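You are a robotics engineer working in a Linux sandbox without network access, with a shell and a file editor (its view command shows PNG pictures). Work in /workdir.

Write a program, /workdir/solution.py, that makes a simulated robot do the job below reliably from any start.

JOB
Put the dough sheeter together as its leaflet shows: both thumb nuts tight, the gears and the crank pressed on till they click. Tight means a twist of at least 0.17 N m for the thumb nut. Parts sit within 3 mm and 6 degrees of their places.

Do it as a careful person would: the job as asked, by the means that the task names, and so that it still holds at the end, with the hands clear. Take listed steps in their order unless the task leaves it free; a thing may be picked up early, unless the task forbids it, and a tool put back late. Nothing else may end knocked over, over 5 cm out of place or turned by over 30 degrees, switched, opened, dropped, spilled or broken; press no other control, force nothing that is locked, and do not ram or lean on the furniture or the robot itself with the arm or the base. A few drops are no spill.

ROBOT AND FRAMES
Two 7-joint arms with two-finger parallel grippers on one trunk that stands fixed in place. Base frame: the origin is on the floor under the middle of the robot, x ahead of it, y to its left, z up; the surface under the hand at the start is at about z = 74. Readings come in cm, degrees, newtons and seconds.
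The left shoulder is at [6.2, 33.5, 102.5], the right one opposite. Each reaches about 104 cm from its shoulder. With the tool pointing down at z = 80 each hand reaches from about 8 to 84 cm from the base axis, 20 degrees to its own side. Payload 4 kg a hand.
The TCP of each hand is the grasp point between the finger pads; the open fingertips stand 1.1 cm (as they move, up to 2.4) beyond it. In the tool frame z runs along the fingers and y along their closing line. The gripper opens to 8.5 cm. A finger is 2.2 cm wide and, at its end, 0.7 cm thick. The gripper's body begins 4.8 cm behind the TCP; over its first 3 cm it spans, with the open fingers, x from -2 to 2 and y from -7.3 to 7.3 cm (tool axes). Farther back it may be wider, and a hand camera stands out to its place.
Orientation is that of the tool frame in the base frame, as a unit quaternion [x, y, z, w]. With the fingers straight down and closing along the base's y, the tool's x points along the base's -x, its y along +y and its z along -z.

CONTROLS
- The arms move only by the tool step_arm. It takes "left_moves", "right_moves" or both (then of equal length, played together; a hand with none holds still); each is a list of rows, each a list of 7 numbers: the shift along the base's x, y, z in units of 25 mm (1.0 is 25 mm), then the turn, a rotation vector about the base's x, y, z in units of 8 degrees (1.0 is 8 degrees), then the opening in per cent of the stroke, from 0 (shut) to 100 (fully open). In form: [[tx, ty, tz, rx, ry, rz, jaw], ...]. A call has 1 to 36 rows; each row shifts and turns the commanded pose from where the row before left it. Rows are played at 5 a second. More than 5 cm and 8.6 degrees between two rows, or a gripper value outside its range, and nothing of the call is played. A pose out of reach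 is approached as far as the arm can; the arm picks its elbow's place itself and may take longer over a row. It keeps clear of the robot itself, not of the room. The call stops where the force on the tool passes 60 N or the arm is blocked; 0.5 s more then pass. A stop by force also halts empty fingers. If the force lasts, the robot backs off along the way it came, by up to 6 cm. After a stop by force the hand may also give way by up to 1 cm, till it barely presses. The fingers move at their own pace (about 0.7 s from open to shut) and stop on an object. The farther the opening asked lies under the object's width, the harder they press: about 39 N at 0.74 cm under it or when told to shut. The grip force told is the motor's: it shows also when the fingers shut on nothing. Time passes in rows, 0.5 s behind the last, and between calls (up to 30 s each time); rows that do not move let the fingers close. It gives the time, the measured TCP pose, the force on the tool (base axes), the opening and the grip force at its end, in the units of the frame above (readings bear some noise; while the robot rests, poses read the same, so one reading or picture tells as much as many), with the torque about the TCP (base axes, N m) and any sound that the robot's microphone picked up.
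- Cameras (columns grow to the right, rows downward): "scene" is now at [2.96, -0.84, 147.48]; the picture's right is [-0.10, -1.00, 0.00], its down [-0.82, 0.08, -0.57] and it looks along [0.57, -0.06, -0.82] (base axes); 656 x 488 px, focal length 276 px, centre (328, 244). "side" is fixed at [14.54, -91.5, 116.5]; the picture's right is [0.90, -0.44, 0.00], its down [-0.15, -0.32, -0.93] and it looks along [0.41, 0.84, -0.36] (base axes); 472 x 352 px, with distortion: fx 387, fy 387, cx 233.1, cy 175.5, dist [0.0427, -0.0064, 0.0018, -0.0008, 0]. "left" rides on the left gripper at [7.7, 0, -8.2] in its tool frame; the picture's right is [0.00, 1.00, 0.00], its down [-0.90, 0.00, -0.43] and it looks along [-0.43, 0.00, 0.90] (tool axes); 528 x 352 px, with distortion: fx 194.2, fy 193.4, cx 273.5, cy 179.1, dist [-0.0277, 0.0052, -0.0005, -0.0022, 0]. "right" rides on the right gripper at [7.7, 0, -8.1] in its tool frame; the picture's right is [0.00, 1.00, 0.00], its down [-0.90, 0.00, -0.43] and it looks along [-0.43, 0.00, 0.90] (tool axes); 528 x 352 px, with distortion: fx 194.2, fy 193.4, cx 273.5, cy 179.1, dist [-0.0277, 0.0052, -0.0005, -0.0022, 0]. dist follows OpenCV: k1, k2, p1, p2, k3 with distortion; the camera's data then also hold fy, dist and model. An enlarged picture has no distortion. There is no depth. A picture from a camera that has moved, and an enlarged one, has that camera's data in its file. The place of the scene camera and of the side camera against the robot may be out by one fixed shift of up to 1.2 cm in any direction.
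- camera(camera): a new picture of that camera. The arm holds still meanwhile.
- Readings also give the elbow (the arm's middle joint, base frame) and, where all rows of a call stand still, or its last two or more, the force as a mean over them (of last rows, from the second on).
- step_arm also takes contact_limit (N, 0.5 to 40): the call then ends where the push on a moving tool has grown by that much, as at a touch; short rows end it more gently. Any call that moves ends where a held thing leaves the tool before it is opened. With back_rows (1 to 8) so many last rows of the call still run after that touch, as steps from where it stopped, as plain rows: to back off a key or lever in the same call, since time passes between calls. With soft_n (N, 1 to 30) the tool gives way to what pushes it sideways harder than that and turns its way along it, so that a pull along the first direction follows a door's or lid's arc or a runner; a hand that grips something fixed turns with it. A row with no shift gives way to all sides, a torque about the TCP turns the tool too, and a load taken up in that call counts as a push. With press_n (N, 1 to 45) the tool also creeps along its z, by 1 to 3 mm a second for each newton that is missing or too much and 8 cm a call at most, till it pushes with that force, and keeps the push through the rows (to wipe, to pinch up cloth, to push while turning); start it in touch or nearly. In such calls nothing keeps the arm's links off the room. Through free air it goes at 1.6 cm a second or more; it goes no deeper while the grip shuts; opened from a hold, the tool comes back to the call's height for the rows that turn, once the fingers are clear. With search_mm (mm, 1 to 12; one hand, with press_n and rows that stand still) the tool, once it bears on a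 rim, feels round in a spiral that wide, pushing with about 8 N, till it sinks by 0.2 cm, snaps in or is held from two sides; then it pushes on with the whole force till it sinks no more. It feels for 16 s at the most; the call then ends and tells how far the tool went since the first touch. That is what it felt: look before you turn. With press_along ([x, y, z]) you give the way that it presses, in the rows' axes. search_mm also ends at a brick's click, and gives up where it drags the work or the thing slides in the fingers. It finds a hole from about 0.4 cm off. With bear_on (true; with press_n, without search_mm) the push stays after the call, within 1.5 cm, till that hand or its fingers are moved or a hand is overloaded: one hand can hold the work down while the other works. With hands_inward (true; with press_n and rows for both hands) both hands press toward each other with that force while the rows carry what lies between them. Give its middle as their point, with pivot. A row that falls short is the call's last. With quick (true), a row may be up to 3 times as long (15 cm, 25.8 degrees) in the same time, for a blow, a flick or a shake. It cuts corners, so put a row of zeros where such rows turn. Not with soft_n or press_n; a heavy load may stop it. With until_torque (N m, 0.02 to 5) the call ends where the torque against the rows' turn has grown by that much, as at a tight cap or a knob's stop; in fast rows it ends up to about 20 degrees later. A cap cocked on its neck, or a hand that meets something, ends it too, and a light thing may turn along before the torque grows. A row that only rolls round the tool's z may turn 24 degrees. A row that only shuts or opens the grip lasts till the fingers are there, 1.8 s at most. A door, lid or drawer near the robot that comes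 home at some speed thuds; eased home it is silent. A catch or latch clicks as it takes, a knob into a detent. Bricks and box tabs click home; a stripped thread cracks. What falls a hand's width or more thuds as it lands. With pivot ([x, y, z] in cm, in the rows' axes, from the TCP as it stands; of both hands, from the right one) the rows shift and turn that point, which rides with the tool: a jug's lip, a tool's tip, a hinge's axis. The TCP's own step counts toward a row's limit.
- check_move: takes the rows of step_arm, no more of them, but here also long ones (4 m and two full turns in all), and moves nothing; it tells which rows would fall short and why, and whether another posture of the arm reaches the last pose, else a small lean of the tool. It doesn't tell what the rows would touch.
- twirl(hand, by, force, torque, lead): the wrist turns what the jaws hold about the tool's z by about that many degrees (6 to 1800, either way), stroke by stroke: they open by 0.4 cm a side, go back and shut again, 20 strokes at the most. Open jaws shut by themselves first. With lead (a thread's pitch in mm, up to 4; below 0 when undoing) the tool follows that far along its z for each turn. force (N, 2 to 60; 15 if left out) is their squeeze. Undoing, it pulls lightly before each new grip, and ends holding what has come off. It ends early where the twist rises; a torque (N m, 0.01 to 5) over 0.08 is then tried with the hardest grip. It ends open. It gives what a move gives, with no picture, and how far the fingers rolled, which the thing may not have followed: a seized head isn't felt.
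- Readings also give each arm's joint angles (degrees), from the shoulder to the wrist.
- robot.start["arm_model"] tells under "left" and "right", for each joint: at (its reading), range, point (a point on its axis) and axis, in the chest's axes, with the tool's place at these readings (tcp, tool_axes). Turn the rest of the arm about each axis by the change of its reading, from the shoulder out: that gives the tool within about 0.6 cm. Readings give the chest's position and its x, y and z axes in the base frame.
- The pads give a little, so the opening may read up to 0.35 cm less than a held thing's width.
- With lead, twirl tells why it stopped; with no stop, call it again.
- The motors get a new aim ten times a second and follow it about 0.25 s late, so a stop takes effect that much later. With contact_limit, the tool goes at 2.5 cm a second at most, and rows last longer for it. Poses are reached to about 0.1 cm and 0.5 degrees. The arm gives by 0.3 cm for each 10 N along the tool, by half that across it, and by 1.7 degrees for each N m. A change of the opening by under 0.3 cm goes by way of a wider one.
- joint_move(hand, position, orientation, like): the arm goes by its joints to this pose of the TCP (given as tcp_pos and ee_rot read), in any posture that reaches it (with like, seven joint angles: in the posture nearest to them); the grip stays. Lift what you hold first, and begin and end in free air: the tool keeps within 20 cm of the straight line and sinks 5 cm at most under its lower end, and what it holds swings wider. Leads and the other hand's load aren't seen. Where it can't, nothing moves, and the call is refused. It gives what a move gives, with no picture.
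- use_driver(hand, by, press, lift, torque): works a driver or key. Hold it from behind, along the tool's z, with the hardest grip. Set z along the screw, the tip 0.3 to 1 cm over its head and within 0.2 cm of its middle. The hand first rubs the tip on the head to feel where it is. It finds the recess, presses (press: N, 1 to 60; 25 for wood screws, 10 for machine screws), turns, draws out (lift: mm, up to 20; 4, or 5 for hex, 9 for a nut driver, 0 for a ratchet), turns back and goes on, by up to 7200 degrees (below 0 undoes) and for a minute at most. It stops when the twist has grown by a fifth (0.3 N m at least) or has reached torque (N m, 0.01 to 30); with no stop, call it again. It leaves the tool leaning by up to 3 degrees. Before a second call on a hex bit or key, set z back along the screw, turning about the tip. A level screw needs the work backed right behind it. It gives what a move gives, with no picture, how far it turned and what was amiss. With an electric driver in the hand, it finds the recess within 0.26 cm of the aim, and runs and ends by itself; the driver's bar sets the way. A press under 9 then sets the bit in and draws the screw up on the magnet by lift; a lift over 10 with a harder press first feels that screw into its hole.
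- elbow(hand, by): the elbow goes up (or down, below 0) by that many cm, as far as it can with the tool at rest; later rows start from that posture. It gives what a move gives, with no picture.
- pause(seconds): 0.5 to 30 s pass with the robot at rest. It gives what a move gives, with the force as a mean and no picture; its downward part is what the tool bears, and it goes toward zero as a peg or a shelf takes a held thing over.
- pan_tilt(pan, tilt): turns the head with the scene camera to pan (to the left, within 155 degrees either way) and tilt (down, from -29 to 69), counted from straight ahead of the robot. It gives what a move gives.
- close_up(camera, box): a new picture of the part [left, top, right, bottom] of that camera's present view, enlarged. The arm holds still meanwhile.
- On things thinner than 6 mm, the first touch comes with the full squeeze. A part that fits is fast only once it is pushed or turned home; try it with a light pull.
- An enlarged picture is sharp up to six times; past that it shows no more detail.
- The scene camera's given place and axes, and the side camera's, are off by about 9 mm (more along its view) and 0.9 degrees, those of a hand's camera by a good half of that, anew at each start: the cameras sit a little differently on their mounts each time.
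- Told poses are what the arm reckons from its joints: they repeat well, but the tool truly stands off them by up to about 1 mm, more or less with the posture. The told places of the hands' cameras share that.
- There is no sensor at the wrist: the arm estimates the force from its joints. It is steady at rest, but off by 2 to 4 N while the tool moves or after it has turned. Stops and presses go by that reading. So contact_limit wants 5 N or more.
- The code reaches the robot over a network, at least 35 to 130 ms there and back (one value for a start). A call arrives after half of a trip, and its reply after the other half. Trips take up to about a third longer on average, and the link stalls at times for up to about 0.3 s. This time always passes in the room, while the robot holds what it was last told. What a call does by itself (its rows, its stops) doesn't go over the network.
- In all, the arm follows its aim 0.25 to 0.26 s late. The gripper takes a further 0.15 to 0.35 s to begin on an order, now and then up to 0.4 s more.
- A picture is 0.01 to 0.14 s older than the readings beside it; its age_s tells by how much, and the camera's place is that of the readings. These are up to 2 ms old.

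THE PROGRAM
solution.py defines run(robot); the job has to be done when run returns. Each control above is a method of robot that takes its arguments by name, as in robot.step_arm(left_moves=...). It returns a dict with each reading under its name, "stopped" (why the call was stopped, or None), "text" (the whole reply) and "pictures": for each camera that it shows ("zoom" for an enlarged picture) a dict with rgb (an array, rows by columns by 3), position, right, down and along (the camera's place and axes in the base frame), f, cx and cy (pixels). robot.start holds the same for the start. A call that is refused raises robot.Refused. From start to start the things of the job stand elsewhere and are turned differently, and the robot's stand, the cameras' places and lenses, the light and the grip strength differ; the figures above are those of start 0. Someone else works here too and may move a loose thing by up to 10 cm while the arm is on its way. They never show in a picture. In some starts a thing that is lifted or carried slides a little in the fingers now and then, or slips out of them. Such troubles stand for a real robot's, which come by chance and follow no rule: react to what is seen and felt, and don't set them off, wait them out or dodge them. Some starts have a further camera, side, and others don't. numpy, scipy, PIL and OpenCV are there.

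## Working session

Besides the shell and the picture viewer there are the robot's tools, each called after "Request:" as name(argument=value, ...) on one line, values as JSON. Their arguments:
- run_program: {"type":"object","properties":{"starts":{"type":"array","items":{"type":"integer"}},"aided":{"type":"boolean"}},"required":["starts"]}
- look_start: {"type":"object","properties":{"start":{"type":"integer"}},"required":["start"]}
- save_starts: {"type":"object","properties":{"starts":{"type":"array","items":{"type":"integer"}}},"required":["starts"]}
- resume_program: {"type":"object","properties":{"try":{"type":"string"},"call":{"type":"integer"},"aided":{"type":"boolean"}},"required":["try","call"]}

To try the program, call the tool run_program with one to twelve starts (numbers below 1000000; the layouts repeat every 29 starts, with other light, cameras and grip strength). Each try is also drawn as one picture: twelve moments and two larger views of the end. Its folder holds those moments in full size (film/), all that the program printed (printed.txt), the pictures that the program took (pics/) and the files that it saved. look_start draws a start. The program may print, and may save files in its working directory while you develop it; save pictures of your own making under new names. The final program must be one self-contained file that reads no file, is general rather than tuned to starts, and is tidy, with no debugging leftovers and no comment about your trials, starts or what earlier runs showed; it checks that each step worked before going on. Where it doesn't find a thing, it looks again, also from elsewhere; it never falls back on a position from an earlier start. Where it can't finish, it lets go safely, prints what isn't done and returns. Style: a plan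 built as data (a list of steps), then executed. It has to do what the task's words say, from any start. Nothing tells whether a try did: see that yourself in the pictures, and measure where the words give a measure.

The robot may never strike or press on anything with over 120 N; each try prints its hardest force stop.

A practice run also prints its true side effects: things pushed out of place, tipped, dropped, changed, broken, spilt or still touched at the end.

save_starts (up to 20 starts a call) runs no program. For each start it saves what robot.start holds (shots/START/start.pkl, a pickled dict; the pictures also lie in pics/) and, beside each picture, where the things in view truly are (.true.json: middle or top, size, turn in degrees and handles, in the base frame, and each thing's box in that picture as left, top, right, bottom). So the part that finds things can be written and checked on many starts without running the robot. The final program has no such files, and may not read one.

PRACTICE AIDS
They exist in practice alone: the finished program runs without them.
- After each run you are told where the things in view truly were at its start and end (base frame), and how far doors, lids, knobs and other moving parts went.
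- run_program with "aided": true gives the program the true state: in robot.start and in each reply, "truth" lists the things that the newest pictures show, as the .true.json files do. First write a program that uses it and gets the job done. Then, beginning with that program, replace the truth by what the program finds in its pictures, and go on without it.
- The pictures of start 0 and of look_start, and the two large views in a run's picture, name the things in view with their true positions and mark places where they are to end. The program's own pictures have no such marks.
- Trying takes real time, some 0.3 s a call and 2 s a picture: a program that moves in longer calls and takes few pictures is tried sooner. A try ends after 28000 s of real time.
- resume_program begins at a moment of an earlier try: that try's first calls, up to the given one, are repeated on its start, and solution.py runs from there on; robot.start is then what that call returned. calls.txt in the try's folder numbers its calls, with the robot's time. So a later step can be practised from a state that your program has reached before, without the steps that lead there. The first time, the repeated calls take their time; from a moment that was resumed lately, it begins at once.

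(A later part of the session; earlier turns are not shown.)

View /workdir/view/a.png

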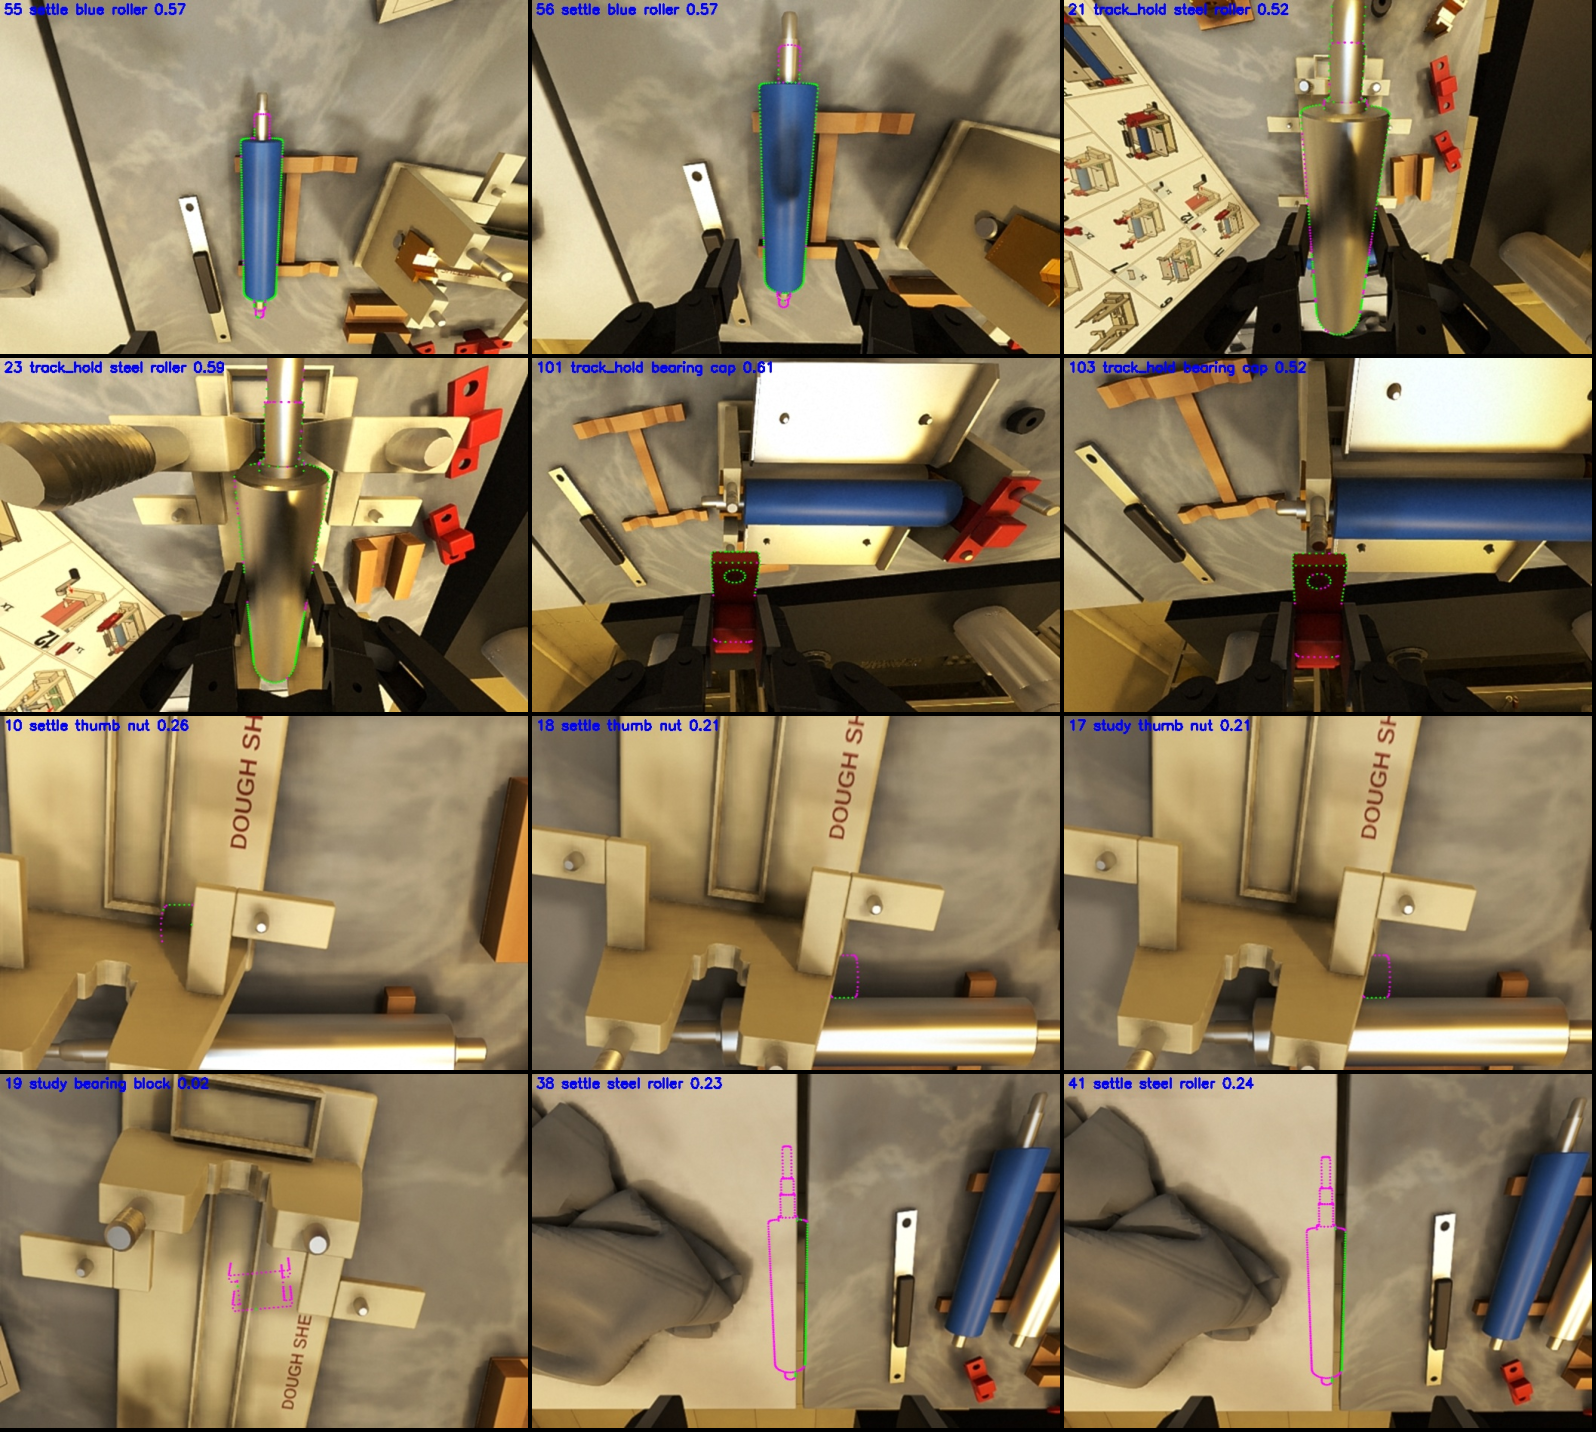

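```bash
cd /workdir && wc -l src/*.py && cat src/00_head.py src/10_geom.py src/20_parts.py
```

```text
   17 src/00_head.py
  205 src/10_geom.py
  200 src/20_parts.py
  167 src/30_fit.py
  182 src/40_find.py
   84 src/50_arm.py
  192 src/60_route.py
  202 src/65_robot.py
  177 src/70_bench.py
  409 src/75_fitter.py
   53 src/80_plan.py
 1888 total
"""Put the dough sheeter together as its leaflet shows.

Lengths are in cm, angles in degrees; a pose is a 4 x 4 matrix. Every part is
described by a few convex solids. The same solids serve to find the part in a
picture (its edges are fitted to the picture's) and to keep the hands clear.
The job itself is the list PLAN near the end of the file.
"""
import functools
import itertools
import math
from dataclasses import dataclass, field, replace

import cv2
import numpy as np
from scipy.spatial import ConvexHull
from scipy.spatial.transform import Rotation


# ---------------------------------------------------------------------------
# Poses and solids
# ---------------------------------------------------------------------------

X, Y, Z = np.eye(3)


def unit(v):
    v = np.asarray(v, float)
    return v / np.maximum(np.linalg.norm(v, axis=-1, keepdims=True), 1e-12)


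def pose(place=(0, 0, 0), axes=np.eye(3)):
    matrix = np.eye(4)
    matrix[:3, :3], matrix[:3, 3] = axes, place
    return matrix


def shift(x=0.0, y=0.0, z=0.0):
    return pose((x, y, z))


def turn(vector):
    """The pose that turns by a rotation vector."""
    return pose(axes=cv2.Rodrigues(np.radians(np.asarray(vector, float)))[0])


def turn_about(point, vector):
    return pose(point) @ turn(vector) @ pose(-np.asarray(point))


def turn_of(matrix):
    return np.degrees(Rotation.from_matrix(matrix[:3, :3]).as_rotvec())


def inverse(matrix):
    back = matrix[:3, :3].T
    return pose(-back @ matrix[:3, 3], back)


def apply(matrix, points):
    return np.asarray(points) @ matrix[:3, :3].T + matrix[:3, 3]


def nudge(six):
    """The pose of a shift (first three) and a rotation vector (last three)."""
    return pose(six[:3]) @ turn(six[3:])


def difference(a, b):
    """Shift and turn that lead from pose a to pose b, in the axes of a."""
    step = inverse(a) @ b
    return np.r_[step[:3, 3], turn_of(step)]


def distance(a, b):
    """How far apart two poses are, and by what angle."""
    six = difference(a, b)
    return np.linalg.norm(six[:3]), np.linalg.norm(six[3:])


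def heading(vector):
    return np.degrees(np.arctan2(vector[1], vector[0]))


def span(extent):
    return (-extent, extent) if np.isscalar(extent) else extent


def grid(xs, ys, zs):
    return np.array(list(itertools.product(xs, ys, zs)), float)


def box(x, y, z):
    """Corners of a box; each extent is (low, high) or a half width."""
    return grid(span(x), span(y), span(z))


def rounded(x, y, z, radius):
    """A box with rounded edges."""
    corners = box(x, y, z)
    outward = np.sign(corners - corners.mean(0)) * radius
    return np.vstack([corners + outward * (unit(way) - 1) for way in box(*[(0, 1)] * 3)[1:]])


def prism(axis, extent, outline):
    """A convex outline drawn out along an axis (0, 1 or 2)."""
    outline = np.array(outline, float)
    return np.vstack([np.insert(outline, axis, end, axis=1) for end in span(extent)])


def lathe(axis, centre, profile, sides=24):
    """A turned solid; the profile lists (place along the axis, radius)."""
    angles = np.arange(sides) * 2 * np.pi / sides
    circle = np.c_[np.cos(angles), np.sin(angles)]
    return np.vstack([np.insert(circle * r + centre, axis, at, axis=1) for at, r in profile])


def rim(axis, centre, at, radius, way=1):
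    """The mouth of a round hole, and the way it opens."""
    return lathe(axis, centre, [(at, radius)], 16), np.eye(3)[axis] * way


def mirrored(axis, solids):
    flip = np.where(np.arange(3) == axis, -1, 1)
    return list(solids) + [solid * flip for solid in solids]


def both_sides(outline):
    return list(outline) + [(-u, v) for u, v in outline]


class Shape:
    """Convex solids with points sampled along their edges.

    rims are the mouths of holes, as (ring of points, the way the hole opens).
    bulk are solids that hide and block, but whose edges are not looked for.
    """

    def __init__(self, solids, rims=(), bulk=(), spacing=0.25):
        self.solids = list(solids) + list(bulk)
        self.vertices = np.vstack(self.solids)
        hulls = [ConvexHull(solid) for solid in self.solids]
        self.planes = [np.unique(hull.equations.round(5), axis=0) for hull in hulls]
        self.low = np.array([solid.min(0) for solid in self.solids])
        self.high = np.array([solid.max(0) for solid in self.solids])
        self.corners = box(*zip(self.low.min(0), self.high.max(0)))
        self.middle = self.corners.mean(0)
        self.radius = np.linalg.norm(self.corners[0] - self.middle)
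        edges = [edge for hull in hulls[:len(solids)] for edge in self.hull_edges(hull)]
        for ring, normal in rims:
            edges += [(a, b, normal, normal, True) for a, b in zip(ring, np.roll(ring, 1, 0))]
        rows = []
        for a, b, one, other, sharp in edges:
            count = max(1, round(np.linalg.norm(b - a) / spacing))
            piece = (b - a) / count
            rows += [np.r_[a + (k + 0.5) * piece, piece, one, other, sharp] for k in range(count)]
        rows = np.array(rows).reshape(-1, 13)
        rows = rows[self.shows(rows[:, :3], unit(rows[:, 3:6]), rows[:, 6:9], rows[:, 12] > 0)]
        self.points, self.pieces = rows[:, :3], rows[:, 3:6]
        self.feelers = np.vstack([self.vertices, self.points[np.unique(
            np.floor(self.points / 0.45), axis=0, return_index=True)[1]]])
        self.faces, self.sharp = (rows[:, 6:9], rows[:, 9:12]), rows[:, 12] > 0

    @staticmethod
    def hull_edges(hull):
        for face, neighbours in enumerate(hull.neighbors):
            for corner, other in enumerate(neighbours):
                normals = hull.equations[[face, other], :3]
                bend = normals[0] @ normals[1]
                if face < other and bend < 0.9999:
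                    a, b = hull.points[np.delete(hull.simplices[face], corner)]
                    yield a, b, normals[0], normals[1], bend < 0.6

    def shows(self, points, along, normal, sharp):
        """Tell real edges from those buried in a neighbouring solid or flush with it."""
        angles = np.radians(np.arange(7.5, 360, 15))
        across = np.cross(along, normal)
        around = np.array([points + 0.02 * (np.cos(a) * normal + np.sin(a) * across)
                           for a in angles])
        filled = (self.clearance(around.reshape(-1, 3), 0.1) < 0).reshape(len(angles), -1).sum(0)
        touched = sum((points @ p[:, :3].T + p[:, 3]).max(1) < 0.01 for p in self.planes)
        return (touched < 2) | ((filled < 22) & (abs(filled - 12) > 2) & sharp)

    def clearance(self, points, cap):
        """How far each point is outside (below zero: inside), up to cap."""
        def within(places, low, high):
            return np.flatnonzero(((places > low[:, None] - cap) & (places < high[:, None] + cap)).all(0))

        gaps, points = np.full(len(points), float(cap)), np.ascontiguousarray(points.T)
        near = within(points, self.corners[0], self.corners[-1])
        if len(near):
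            points = points.take(near, 1)
            around = ((self.low - cap < points.max(1)) & (self.high + cap > points.min(1))).all(1)
            for k in np.flatnonzero(around):
                close, planes = within(points, self.low[k], self.high[k]), self.planes[k]
                outside = (planes[:, :3] @ points.take(close, 1) + planes[:, 3:]).max(0)
                gaps[near[close]] = np.minimum(gaps[near[close]], outside)
        return gaps

    def hides(self, eye, points, margin):
        """Which points are hidden from the eye by the solids, grown by margin."""
        hidden = np.zeros(len(points), bool)
        rays = points - eye
        lengths = np.linalg.norm(rays, axis=1)
        centres = (self.low + self.high) / 2 - eye
        radii = np.linalg.norm(self.high - self.low, axis=1) / 2 + 2 * abs(margin)
        ahead = (rays / lengths[:, None]) @ centres.T
        near = ((centres ** 2).sum(1) - ahead ** 2 < radii ** 2) & (ahead - radii < lengths[:, None])
        for k in np.flatnonzero(near.any(0)):
            which, planes = np.flatnonzero(near[:, k] & ~hidden), self.planes[k]
            rate = planes[:, :3] @ rays[which].T + 1e-12
            crossing = -(planes[:, :3] @ eye + planes[:, 3] - margin)[:, None] / rate
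            enters = np.where(rate < 0, crossing, 0).max(0, initial=0)
            leaves = np.where(rate > 0, crossing, 1).min(0, initial=1)
            hidden[which] = enters < leaves
        return hidden

    def edges_seen(self, eye):
        """Indices of the edge points that show from the eye."""
        one, other = (((eye - self.points) * normal).sum(1) > 0 for normal in self.faces)
        which = np.flatnonzero((one != other) | (one & self.sharp))
        return which[~self.hides(eye, self.points[which], -0.015)]



# ---------------------------------------------------------------------------
# The things on the table
# ---------------------------------------------------------------------------
# A part's axes are those of the frame once it is fitted: x along the rollers
# toward the gears, z up.

TABLE = 74.0


@dataclass
class Grip:
    """Where the pads may take a part: about a point, closing along an axis."""
    point: tuple
    axis: np.ndarray
    width: float
    depths: tuple           # how far the fingertips may go past the point, best first
    cost: float = 0.0


@dataclass(eq=False)
class Kind:
    name: str
    shape: Shape
    colour: str = None
    painted: int = None     # so many of the first solids have that colour (None: all)
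    count: int = 1
    ups: tuple = (Z,)       # which of its directions may point up when it lies still
    symmetries: tuple = (np.eye(4),)
    grips: tuple = ()
    racked: float = 0.0     # how high its rack holds it
    phases: tuple = (np.eye(4),)    # turns that change its look, but not how it lies


@dataclass(eq=False)
class Thing:
    kind: Kind
    pose: np.ndarray
    seat: np.ndarray = None     # its pose in the frame, once it is fitted
    way: np.ndarray = None      # the way to draw it out, if it sticks short of its seat
    studied: bool = False       # it has just been seen from close by

    @property
    def middle(self):
        return apply(self.pose, self.kind.shape.middle)

    @property
    def loose(self):
        """Whether it is a part that still has to be fitted."""
        return bool(self.kind.grips) and self.seat is None


def about(axis, count):
    return [turn(axis * 360 * k / count) for k in range(count)]


def frame_shape():
    def cheek(outline):
        return prism(0, (9.2, 10.4), outline)

    def flank(z):
        return np.interp(z, (1.45, 14.6), (6.1, 4.0)), z

    prong = [cheek([(0.45, 6.5), flank(6.5), flank(6.8), (0.75, 6.8)]),
             cheek([(0.75, 6.8), flank(6.8), flank(8.2), (0.92, 8.2), (0.75, 7.8)]),
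             cheek([(1.25, 8.2), flank(8.2), flank(14.6), (1.425, 14.6), (1.25, 14.2)]),
             box((4.72, 9.2), (3.32, 4.89), (7.86, 8.58)),
             box((4.72, 6.48), (4.89, 8.78), (7.86, 8.58))]
    end = mirrored(1, prong) + [cheek(both_sides([flank(1.45), flank(6.5)])),
                                box((8.2, 8.38), 1.3, (1.45, 2.2))]
    base = [rounded((-11.2, 13.6), 6.2, (0, 1.45), 0.25), box((10.6, 13.39), 3.26, (1.45, 4.0)),
            box((10.6, 10.75), 3.09, (4.0, 4.92)), box((13.21, 13.39), 3.09, (4.0, 4.92)),
            *mirrored(1, [box(8.38, (1.3, 1.46), (1.45, 2.2)),
                          box((10.6, 13.39), (3.09, 3.26), (4.0, 4.92))])]
    pins = [lathe(2, (9.8, -2.7), [(14.6, 0.39), (15.48, 0.39), (15.72, 0.25)], 16),
            lathe(2, (9.8, 2.7), [(14.6, 0.39), (17.9, 0.39)], 16),
            *mirrored(1, [lathe(2, (5.6, 6), [(8.58, 0.293), (9.4, 0.293), (9.62, 0.15)], 16)])]
    return Shape(mirrored(0, end) + base + mirrored(0, pins), spacing=0.4)


def roller_solids(half, seat):
    return [lathe(0, (0, 0), [(-half, 1.9), (0.1 - half, 2), (half - 0.1, 2), (half, 1.9)]),
            lathe(0, (0, 0), [(-10.8, 0.6), (-10.7, 0.7), (11.1, 0.7)], 16),
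            lathe(0, (0, 0), [(11.1, seat), (12.33, seat), (12.43, seat - 0.1)], 16)]


def gear_kind(name, colour, bore):
    tooth = prism(0, 0.6, both_sides([(0.2, 1.98), (0.105, 2.22)]))
    shape = Shape([lathe(0, (0, 0), [(-0.6, 2), (0.6, 2)], 40)] + [apply(a, tooth) for a in about(X, 20)],
                  [rim(0, (0, 0), 0.6 * way, bore, way) for way in (1, -1)])
    return Kind(name, shape, colour, ups=(Z, X), racked=0.3, phases=about(X, 120)[:6],
                symmetries=[a @ b for a in about(X, 20) for b in about(Z, 2)],
                grips=[Grip((x, 0, 0), Y, 4.44, (0.8, 0.5), cost)
                       for x, cost in ((0.45, 0), (0.7, 1), (0, 0.3))])


FRAME = Kind("frame", frame_shape(), "cream", 32)
SCRAPER = Kind(
    "scraper",
    Shape([prism(0, 8, both_sides([(1.1, 0), (1.1, 0.82), (0.38, 1.12)])),
           prism(0, 8, both_sides([(0.38, 1.12), (0.38, 2.95), (0.08, 3.6)]))]),
    "green", ups=(Z, (0, 0.947, -0.32)), symmetries=about(Z, 2),
    grips=[Grip((x, 0, 2.2), Y, 0.76, (0.75, 0.35), x / 3) for x in (0, 2, 4)])
STEEL_ROLLER = Kind(
    "steel roller",
    Shape(roller_solids(8.7, 0.6) + [lathe(0, (0, 0), [(-9.13, 0.94), (9.13, 0.94)], 16),
                                 lathe(0, (0, 0), [(12.43, 0.4), (14.8, 0.4), (14.9, 0.3)], 16)]),
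    symmetries=about(X, 36), racked=0.5,
    grips=[Grip((x, 0, 0), Y, 4.0, (1.4, 0.9), abs(x)) for x in (0, 2, -2)])
BLUE_ROLLER = Kind("blue roller", Shape(roller_solids(8.7, 0.5)), "blue", 1,
                   symmetries=about(X, 36), racked=0.5, grips=STEEL_ROLLER.grips)
BLOCK = Kind(
    "bearing block",
    Shape([box(1, 1.2, (0, 2.56))] + mirrored(1, [
        prism(0, 1, [(0.45, 2.56), (1.2, 2.56), (1.2, 2.87), (0.74, 2.87)]),
        prism(0, 1, [(0.74, 2.87), (1.2, 2.87), (1.2, 3.67), (0.92, 3.67), (0.74, 3.33)]),
        *mirrored(0, [box((0.645, 1), (1.2, 1.6), (0, 3.67))])])),
    "yellow", count=2, ups=(Z, X, Y, -Z), symmetries=about(Z, 2),
    grips=[Grip((0, 0, 2.2), X, 2.0, (0.8, 0.4)), Grip((0, 0, 1.8), Y, 3.2, (0.8, 0.4, 0), 2)])
SHELF = Kind(
    "feed shelf",
    Shape([box(7.955, 3.47, (0, 0.257))]
          + mirrored(0, [prism(0, (7.955, 8.18), both_sides([(3.47, 0), (3.47, 1.23), (2.73, 2)]))]),
          [rim(2, (x, 0), z, 0.39, way) for x in (5.6, -5.6) for z, way in ((0.257, 1), (0, -1))]),
    count=2, ups=(Z, -Z), symmetries=about(Z, 2),
    grips=[Grip((8.07, y, 1.2), X, 0.23, (0.7, 0.35, 0), abs(y)) for y in (0, 0.6, -0.6, 1.2, -1.2)])
CAP = Kind(
    "bearing cap",
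    Shape([box(1, 3.6, (2.36, 3)), box(0.57, 1.16, (0, 2.36)), rounded(1, 1, (2.8, 4.44), 0.2)],
          [rim(2, (0, y), z, 0.46, way) for y in (2.7, -2.7) for z, way in ((3, 1), (2.36, -1))]),
    "red", count=2, ups=(Z, (0, 0.695, 0.719), X, -Z, (0, 0.48, -0.88)), symmetries=about(Z, 2), racked=0.6,
    grips=[Grip((0, 0, 3.2), X, 2.0, (0.75, 0.35)), Grip((0, 0, 2.68), Y, 7.2, (0.6, 0.1, -0.2), 2)])
TIE_BAR = Kind(
    "tie bar",
    Shape([rounded(4.5, 0.88, (0.3, 2.25), 0.42), box(10.87, 0.98, (0, 0.78))],
          [rim(2, (x, 0), z, 0.46, way) for x in (9.8, -9.8) for z, way in ((0.78, 1), (0, -1))]),
    "black", 1, ups=(Z, Y, -Z), symmetries=about(Z, 2),
    grips=[Grip((x, 0, 1.4), Y, 1.76, (0.45, 0.15), x / 2) for x in (0, 2.5)])
NUT = Kind(
    "thumb nut",
    Shape([lathe(2, (0, 0), [(0.51, 1.1), (0.61, 1.2), (1.82, 1.2), (1.92, 1.1)]),
           lathe(2, (0, 0), [(0, 0.77), (0.51, 0.77)], 16)],
          [rim(2, (0, 0), 1.92, 0.43), rim(2, (0, 0), 0, 0.43, -1)]),
    "black", 1, count=2, ups=(Z, X, -Z), symmetries=about(Z, 24),
    grips=[Grip((0, 0, 1.3), Y, 2.4, (0.4,))])
BRASS_GEAR = gear_kind("brass gear", "yellow", 0.635)
BLACK_GEAR = gear_kind("black gear", "black", 0.535)
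GUARD = Kind(
    "gear guard",
    Shape([box((0.69, 0.94), 2.88, (3.9, 10.1)), box(0.94, 2.88, (10.1, 10.34)),
           rounded(0.49, 1.5, (10.11, 12.39), 0.28),
           *mirrored(1, [box((-0.94, 0.69), (2.63, 2.88), (0, 10.1)),
                         box((0.69, 0.94), (0.56, 2.88), (0, 3.9))])]),
    "red", ups=(Z, X, -X, Y),
    grips=[Grip((0.4, 0, 11.4), Y, 3.0, (0.8, 0.4)), Grip((0, 0, 11.4), X, 0.98, (0.8, 0.4), 0.5),
           Grip((0, 0, 8.5), Y, 5.76, (0.6, 0, -0.3), 2)])
CRANK = Kind(
    "crank",
    Shape([lathe(0, (5, 0), [(2.13, 0.58), (2.65, 1), (5.38, 1), (5.65, 0.89), (5.76, 0.62)]),
           lathe(0, (0, 0), [(0, 1), (1.67, 1)]),
           prism(0, (1.67, 2.13), [(y, side * z) for side in (1, -1) for y, z in
                                   ((-0.57, 0.76), (-0.17, 0.92), (4.85, 0.92), (5.77, 0.5))])],
          [rim(0, (0, 0), 0, 0.6, -1)]),
    "black", 1, ups=(Z, -Z), grips=[Grip((4.1, 5, 0), Y, 2.0, (0.65, 0.3))])

LEAFLET = Kind(
    "leaflet",
    Shape([apply(shift(z=0.53) @ turn(30 * Y), box((0, 0.2), 21, (0, 30)))],
          bulk=[box((0.5, 16), 21, (0, 0.5))], spacing=0.6), "cream")
BOX_LID = Kind("box lid", Shape([box(8.6, 9.9, (0, 4.8))], bulk=[box(0.5, 4.2, (4.8, 8.2))], spacing=0.5),
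               "teal", symmetries=about(Z, 2))
DIVIDERS = Kind(
    "divider rack",
    Shape([box((x - 0.2, x + 0.2), y, (0.5, 3)) for x, y in ((-4.5, 9.2), (-1.5, 9.2), (1.5, 7.5), (4.5, 7.5))],
          bulk=[box(6.3, 6.5, (0, 1.5))], spacing=0.5), "yellow")
ROLLER_RACK = Kind(
    "roller rack",
    Shape([box(5.5, 0.78, (0, 0.5))] + mirrored(0, [
        prism(0, (5.5, 7), both_sides([(3.4, 0), (1.75, 1.4)])),
        *mirrored(1, [prism(0, (5.5, 7), [(3.6, 0), (6.2, 0), (6.2, 1.4), (5.25, 1.4)])])])),
    "yellow", symmetries=about(Z, 2))
CAP_RACK = Kind("cap rack", Shape([box(1.5, 4.26, (0, 0.6))] + mirrored(0, [box((1.5, 3.26), 4.26, (0, 2.94))])),
                "yellow", symmetries=about(Z, 2))
GEAR_RACK = Kind(
    "gear rack",
    Shape([box(3.8, (-8.1, 6.93), (0, 0.34)),
           *[box(2, (y - 0.2, y + 0.2), (0.34, 1.5)) for y in (-0.85, 0.85, 3.95, 5.65)],
           *[box(3.2, (y, y + 0.17), (0.34, 1.2)) for y in (-6.6, -4.37)],
           *mirrored(0, [box((3.03, 3.2), (-6.43, -4.37), (0.34, 1.2))])]), "yellow")

# Where one thing lies from another while the parts are in their racks.
IN_GEAR_RACK = [shift(0.1, y, 2.52) @ turn(90 * Z) for y in (0, 4.8)]
HOMES = {(BLACK_GEAR, GEAR_RACK): IN_GEAR_RACK, (BRASS_GEAR, GEAR_RACK): IN_GEAR_RACK,
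         (STEEL_ROLLER, BLUE_ROLLER): [shift(y=y) @ way for y in (7, -7) for way in about(Z, 2)],
         (ROLLER_RACK, BLUE_ROLLER): [shift(0, y, -2.5) for y in (3.5, -3.5)]}

# In the order in which they are looked for: what is found explains its part of the picture.
KINDS = [LEAFLET, BOX_LID, BLUE_ROLLER, STEEL_ROLLER, GUARD, DIVIDERS, GEAR_RACK, CAP_RACK,
         ROLLER_RACK, SCRAPER, SHELF, TIE_BAR, CAP, CRANK, BLACK_GEAR, BRASS_GEAR, BLOCK, NUT]
```

```bash
cd /workdir && cat src/30_fit.py src/40_find.py
```

```text
# ---------------------------------------------------------------------------
# Fitting shapes to pictures
# ---------------------------------------------------------------------------

class Belief:
    """A pose, and how far it may be off (three shifts and three turns, own axes)."""

    def __init__(self, matrix, spread=(0,) * 6):
        self.pose = self.prior = matrix
        self.spread = np.array(spread, float)


class View:
    """A picture without distortion, taken by a camera that sits at mount on a carrier."""

    def __init__(self, picture, carrier, mount):
        self.rgb = picture["rgb"]
        self.smooth = cv2.GaussianBlur(np.sqrt(self.rgb.astype(np.float32) + 8) * 24, (0, 0), 0.8)
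        self.focal = picture["f"]
        self.centre = np.array([picture["cx"], picture["cy"]]) - 0.5
        self.size = np.array(self.rgb.shape[1::-1])
        self.carrier, self.mount = carrier, mount
        self.screens = []

    @property
    def pose(self):
        return self.carrier.pose @ self.mount.pose

    @property
    def projection(self):
        lens = np.diag([self.focal, self.focal, 1.0])
        lens[:2, 2] = self.centre
        return lens @ inverse(self.pose)[:3]

    def project(self, local):
        return local[..., :2] / np.maximum(local[..., 2:], 0.5) * self.focal + self.centre

    def pixels(self, points):
        return self.project(apply(inverse(self.pose), points))

    def contains(self, pixels, border=3):
        return ((pixels > border) & (pixels < self.size - 1 - border)).all(-1)

    def on_level(self, pixels, height):
        """Where the rays through these pixels meet a level plane."""
        flat = (np.asarray(pixels, float) - self.centre) / self.focal
        rays = np.insert(flat, 2, 1, axis=-1) @ self.pose[:3, :3].T
        return self.pose[:3, 3] + rays * (height - self.pose[2, 3]) / rays[..., 2:]


def sample(image, pixels):
    """The image's values at an array of pixel places."""
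    grid = pixels.reshape(len(pixels), -1, 2).astype(np.float32)
    values = cv2.remap(image, grid, None, cv2.INTER_LINEAR, borderMode=cv2.BORDER_REPLICATE)
    return values.reshape(*pixels.shape[:-1], -1)


def screened(eye, points, screens):
    """Which points are hidden from the eye by any of the (shape, pose, margin) screens."""
    hidden = np.zeros(len(points), bool)
    for shape, where, margin in screens:
        back = inverse(where)
        hidden |= shape.hides(apply(back, eye), apply(back, points), margin)
    return hidden


class Sighting:
    """One shape in one view. Its pose is the product of the beliefs in chain."""

    def __init__(self, view, shape, chain, screens=()):
        self.view, self.shape, self.chain = view, shape, chain
        self.screens = list(screens) + view.screens

    def placed(self):
        matrix = np.eye(4)
        for belief in self.chain:
            matrix = matrix @ belief.pose
        return matrix

    def to_camera(self):
        return inverse(self.view.pose) @ self.placed()

    def outline(self):
        """Choose the edge points that show, and find their pixels and directions."""
        view, matrix = self.view, self.to_camera()
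        which = self.shape.edges_seen(inverse(matrix)[:3, 3])
        which = which[view.contains(view.project(apply(matrix, self.shape.points[which])))]
        world = apply(self.placed(), self.shape.points[which])
        which = which[~screened(view.pose[:3, 3], world, self.screens)]
        self.which, self.points = which, self.shape.points[which]
        local = apply(matrix, self.points)
        self.pixels = view.project(local)
        along = view.project(apply(matrix, self.points + self.shape.pieces[which])) - self.pixels
        self.scale = view.focal / np.maximum(local[:, 2], 0.5)
        self.lengths = np.linalg.norm(along, axis=1) / self.scale
        self.normals = unit(along)[:, ::-1] * [1, -1]

    def search(self, reach):
        """Collect the picture's edges within reach (cm) across each edge point."""
        self.outline()
        if not len(self.points):
            self.offsets = self.strengths = np.zeros((0, 1))
            return
        half = int(np.clip(reach * np.median(self.scale), 2, 60)) + 3
        steps = np.arange(-half, half + 1)
        line = self.pixels[:, None] + steps[:, None] * self.normals[:, None]
        aside = (self.normals[:, ::-1] * [1.5, -1.5])[:, None]
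        strips = [sample(self.view.smooth, line + k * aside) for k in (-1, 0, 1)]
        mean = sum(strips) / 3
        across = np.linalg.norm(mean[:, 2:] - mean[:, :-2], axis=2) / 2
        along = np.linalg.norm(strips[2] - strips[0], axis=2)[:, 2:-2] / 3
        before, here, after = across[:, :-2], across[:, 1:-1], across[:, 2:]
        nearby = cv2.dilate(here, np.ones((1, 9), np.uint8))
        peak = (here > before) & (here >= after) & (here > 1.6 * along) & (here > 0.4 * nearby)
        peak &= self.view.contains(line[:, 2:-2])
        strengths = peak * here ** 2 / (here ** 2 + 6.0 ** 2) * (0.6 + 0.4 * here / (here + 25))
        offsets = steps[2:-2] + peak * (after - before) / np.maximum(4 * here - 2 * (before + after), 1e-6)
        best = np.argsort(-strengths, axis=1)[:, :4]
        self.strengths = np.take_along_axis(strengths, best, 1)
        self.offsets = np.take_along_axis(offsets, best, 1)

    def moved(self):
        """How far each edge point has moved across its edge since the search, in pixels."""
        pixels = self.view.project(apply(self.to_camera(), self.points))
        return ((pixels - self.pixels) * self.normals).sum(1)

    def matches(self, blur):
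        """Each point's miss (pixels) and how well it is matched, for a tolerance of blur (cm)."""
        misses = self.offsets - self.moved()[:, None]
        width = np.maximum(blur * self.scale, 0.9)[:, None]
        merit = self.strengths / (1 + (misses / width) ** 2 / 2) ** 2
        best = merit.argmax(1)[:, None]
        return np.take_along_axis(misses, best, 1)[:, 0], merit.max(1)


def fit(sightings, beliefs, reaches=(0.6, 0.25, 0.12)):
    """Move the beliefs till the shapes' edges lie on the pictures' edges.

    Gives the share of the edge length that is matched, and that length.
    """
    freedoms = [(b, k) for b in beliefs for k in np.flatnonzero(b.spread)]
    spreads = np.array([b.spread[k] for b, k in freedoms])
    for reach in reaches:
        for sighting in sightings:
            sighting.search(reach)
        slopes = [np.zeros((len(s.points), len(freedoms))) for s in sightings]
        for column, (belief, k) in enumerate(freedoms):
            kept, belief.pose = belief.pose, belief.pose @ nudge(np.eye(6)[k] * 0.01)
            for s, slope in zip(sightings, slopes):
                if belief in (s.view.carrier, s.view.mount, *s.chain):
                    slope[:, column] = s.moved() / 0.01
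            belief.pose = kept
        for blur in np.geomspace(0.7, 0.25, 5 if freedoms else 0) * reach:
            strayed = np.concatenate([difference(b.prior, b.pose)[b.spread > 0] for b in beliefs])
            matrix, pull = np.diag(spreads ** -2), -strayed / spreads ** 2
            for s, slope in zip(sightings, slopes):
                misses, merit = s.matches(blur)
                weights = merit * s.lengths / (0.5 ** 2 + ((0.02 + 0.3 * blur) * s.scale) ** 2)
                matrix += slope.T @ (slope * weights[:, None])
                pull += slope.T @ (weights * misses)
            steps = iter(np.linalg.solve(matrix, pull))
            for belief in beliefs:
                belief.pose = belief.pose @ nudge([next(steps) if s else 0 for s in belief.spread])
    matched = sum(s.matches(0.05)[1] @ s.lengths for s in sightings)
    return matched / max(sum(s.lengths.sum() for s in sightings), 1.0), matched



# ---------------------------------------------------------------------------
# Searching a picture for a thing
# ---------------------------------------------------------------------------

DIRECTIONS = 8


def colour_masks(view):
    """Masks by colour name, with the picture's commonest tone taken as grey."""
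    rgb = cv2.GaussianBlur(view.rgb, (0, 0), 1).astype(np.float32) + 4
    r, g, b = np.moveaxis(rgb / np.median(rgb[::4, ::4], (0, 1)), 2, 0)
    dark = (r < 0.65) & (g < 0.65) & (b < 0.75)
    return {"red": (r > 2.1 * g) & (b > 0.62 * g),
            "green": (g > 1.4 * r) & (g > 1.2 * b),
            "teal": (g > 1.4 * r) & (g < 1.2 * b) & (b < 1.35 * g),
            "blue": (b > 1.8 * r) & (b > 1.35 * g),
            "yellow": (r > 1.5 * b) & (g > 1.2 * b) & (r > 0.9 * g),
            "black": dark & (r < 1.6 * b) & (g < 1.3 * r) & (b < 1.6 * r),
            "cream": (g > 1.1) | (g > 1.12 * b) & (r > 0.9 * g) & (r < 1.3 * g),
            None: np.ones(r.shape, bool)}


def edge_maps(view):
    """How plainly an edge runs through each pixel, for each direction."""
    dx, dy = (cv2.Sobel(view.smooth, -1, *way, scale=1 / 8) for way in ((1, 0), (0, 1)))
    xx, yy, xy = (cv2.blur(np.einsum("ijk,ijk->ij", a, b), (3, 3))
                  for a, b in ((dx, dx), (dy, dy), (dx, dy)))
    power = np.hypot(xx - yy, 2 * xy) + 1e-6
    strength = 255 * power / (power + 7.0 ** 2)
    angles = np.arange(DIRECTIONS, dtype=np.float32) * 2 * np.pi / DIRECTIONS
    agreement = (((xx - yy) * np.cos(a) + 2 * xy * np.sin(a)) / power for a in angles)
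    return [(strength * np.clip(2.5 * a - 1.3, 0, 1)).astype(np.uint8) for a in agreement]


def resting(kind, up):
    """The pose in which a thing lies on the plane z = 0 with its direction up on top."""
    tipped = pose(axes=Rotation.align_vectors([Z], [unit(up)])[0].as_matrix())
    lowest = apply(tipped, kind.shape.vertices)[:, 2].min()
    return shift(*-apply(tipped, kind.shape.middle)[:2], -lowest) @ tipped


def yaws(kind, up, step):
    """The turns about the vertical that make a difference to a thing lying that way."""
    fold = sum(unit(up) @ s[:3, :3] @ unit(up) > 0.999 for s in kind.symmetries)
    return [turn(Z * a) for a in np.linspace(0, 360 / fold, math.ceil(360 / fold / step), False)]


def slack(shape):
    """How coarsely a shape is looked for."""
    return max(0.25, 0.14 * shape.radius ** 0.5)


@functools.cache
def paint_marks(kind):
    """Points spread through the coloured part of a thing."""
    painted = Shape([], bulk=kind.shape.solids[:kind.painted])
    points = np.random.default_rng(0).uniform(*painted.corners[[0, -1]], (20000, 3))
    return points[painted.clearance(points, 0.1) < -0.08][:24]


@functools.cache
def sketch(shape, eye):
    """A few of the edge points that show from about there."""
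    which = shape.edges_seen(np.array(eye))
    return which[np.linspace(0, len(which) - 1, 50 + 2 * len(shape.solids)).astype(int)]


class Search:
    """Finds things in one view, given the things that are known to be there."""

    def __init__(self, view):
        self.view, self.masks, self.edges = view, colour_masks(view), edge_maps(view)

    def tint_map(self, kind, known):
        """Where the thing's colour shows; it counts less where a known thing accounts for it."""
        weights = np.ones(self.masks[None].shape, np.float32)
        for thing in known:
            if kind.colour in (None, thing.kind.colour):
                for solid in thing.kind.shape.solids[:thing.kind.painted]:
                    corners = self.view.pixels(apply(thing.pose, solid)).round().astype(np.int32)
                    cv2.fillConvexPoly(weights, cv2.convexHull(corners), 0.6)
        return weights * self.masks[kind.colour]

    def widened(self, pixels):
        """The edge maps with each edge spread by so many pixels, and how much they are shrunk."""
        shrink = max(1, int(pixels / 1.5))
        disc = cv2.getStructuringElement(cv2.MORPH_ELLIPSE, (2 * round(0.8 * pixels) + 1,) * 2)
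        maps = np.array([cv2.GaussianBlur(cv2.dilate(layer, disc)[::shrink, ::shrink], (0, 0),
                                          0.5 * pixels / shrink) for layer in self.edges])
        maps[:, [0, -1]] = 0
        return maps, shrink

    def slide(self, maps, layers, points, offsets, shrink=1):
        """The maps' mean under the points, for each shift of them."""
        projection = (self.view.projection / [[shrink], [shrink], [1]]).astype(np.float32)
        start = (points @ projection[:, :3].T + projection[:, 3]).astype(np.float32)
        moves = (offsets @ projection[:, :3].T).astype(np.float32)
        u, v, depth = (np.add.outer(moves[:, k], start[:, k]) for k in range(3))
        rows = np.clip(v / depth, 0, maps.shape[1] - 1) + np.float32(layers * maps.shape[1])
        return cv2.remap(maps.reshape(-1, maps.shape[2]), u / depth, rows, cv2.INTER_NEAREST).mean(1)

    def guesses(self, kind, tints, screens, low, high, levels):
        """Slide the thing's outline over the region in each way it can lie; best poses first."""
        view, shape, eye = self.view, kind.shape, self.view.pose[:3, 3]
        away = np.linalg.norm(np.r_[(low + high) / 2, TABLE] - eye)
        maps, shrink = self.widened(slack(shape) * view.focal / away)
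        counts = np.ceil((high - low) / min(40 * slack(shape), away / 3)).astype(int)
        cells = grid(*[np.linspace(a, b, 2 * n + 1)[1::2] for a, b, n in zip(low, high, counts)],
                     TABLE + np.array(levels))
        offsets = grid(*[np.arange(-side / 2, side / 2, 1.4 * slack(shape))
                         for side in (high - low) / counts], [0])
        found, marks, coarse = [], paint_marks(kind)[:12], 2.0 ** round(math.log2(away / 7))
        for up, cell in itertools.product(kind.ups, cells):
            rest = resting(kind, up)
            middle = cell + apply(rest, marks)[:, 2].mean() * Z
            if self.slide(tints[None], 0, middle[None], 1.4 * offsets).sum() < 5:
                continue
            free = offsets[~screened(eye, middle + offsets, screens)]
            for yaw in yaws(kind, up, np.degrees(2.2 * slack(shape) / shape.radius)) if len(free) else ():
                where = pose(cell) @ yaw @ rest
                tint = self.slide(tints[None], 0, apply(where, marks), free)
                places, tint = free[tint > 0.55], tint[tint > 0.55]
                if len(places):
                    which = sketch(shape, tuple(np.round(apply(inverse(where), eye) / coarse) * coarse))
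                    points = apply(where, shape.points[which])
                    ends = view.pixels(np.array([points, points + shape.pieces[which] @ where[:3, :3].T]))
                    across = np.arctan2(*((ends[1] - ends[0]) * [1, -1]).T)
                    layers = np.round(across / np.pi * DIRECTIONS) % DIRECTIONS
                    merits = tint * self.slide(maps, layers, points, places, shrink)
                    found.append((merits.max(), pose(places[merits.argmax()]) @ where))
        return [where for _, where in sorted(found, key=lambda guess: -guess[0])]

    def judge(self, kind, where, tints, screens):
        """Fit a guess to the picture; gives its merit and its fitted pose."""
        view, shape = self.view, kind.shape
        middle = apply(where, shape.middle)
        belief = Belief(pose(middle), (2, 2, slack(shape), 1, 1, 15))
        sighting = Sighting(view, shape, [belief, Belief(pose(-middle) @ where)], screens)
        share, _ = fit([sighting], [belief], (1.6 * slack(shape), 0.8 * slack(shape), 0.12))
        marks = apply(sighting.placed(), paint_marks(kind))
        shown = ~screened(view.pose[:3, 3], marks, sighting.screens) & view.contains(view.pixels(marks))
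        tint = self.slide(tints[None], 0, marks[shown], np.zeros((1, 3)))[0] if shown.any() else 0
        return share * min(1, tint + 0.15) ** 2 * min(1, shown.mean() + 0.3), sighting.placed()

    def find(self, kind, known, low, high, count=1, levels=(0,)):
        """The likeliest places of so many more things of a kind, as (merit, pose), best first."""
        tints = self.tint_map(kind, known)
        screens = [(thing.kind.shape, thing.pose, 0.03) for thing in known]
        judged, tried = [], []
        for where in self.guesses(kind, tints, screens + self.view.screens,
                                  np.array(low), np.array(high), levels):
            middle = apply(where, kind.shape.middle)
            alike = [up @ where[2, :3] > 0.99 for place, up in tried
                     if np.linalg.norm(place - middle) < 1 + kind.shape.radius / 2]
            if sum(alike) < 4:
                tried.append((middle, where[2, :3]))
                judged.append(self.judge(kind, where, tints, screens))
            if len(judged) >= 6 + (3 + 3 * len(kind.ups)) * count:
                break
        for _, where in sorted(judged, key=lambda entry: -entry[0])[:count + 1]:
            for pivot in (where[:3, 3], apply(where, kind.shape.middle)):
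                judged.append(self.judge(kind, turn_about(pivot, 180 * Z) @ where, tints, screens))
        for thing in known:
            for home in HOMES.get((kind, thing.kind), ()):
                merit, where = self.judge(kind, thing.pose @ home, tints, screens)
                judged.append((merit + 0.2 * (merit > 0.1), where))
        found = []
        for merit, where in sorted(judged, key=lambda entry: -entry[0]):
            others = known + [Thing(kind, other) for _, other in found]
            if len(found) < count and not any(overlap(Thing(kind, where), other) for other in others):
                found.append((merit, where))
        return found


def overlap(one, other):
    """Whether two things are taken to be where both can't be."""
    if one.kind is other.kind and np.linalg.norm(one.middle - other.middle) < one.kind.shape.radius / 2:
        return True
    marks = apply(inverse(other.pose) @ one.pose, paint_marks(one.kind))
    return (other.kind.shape.clearance(marks, 0.1) < 0).mean() > 0.25
```

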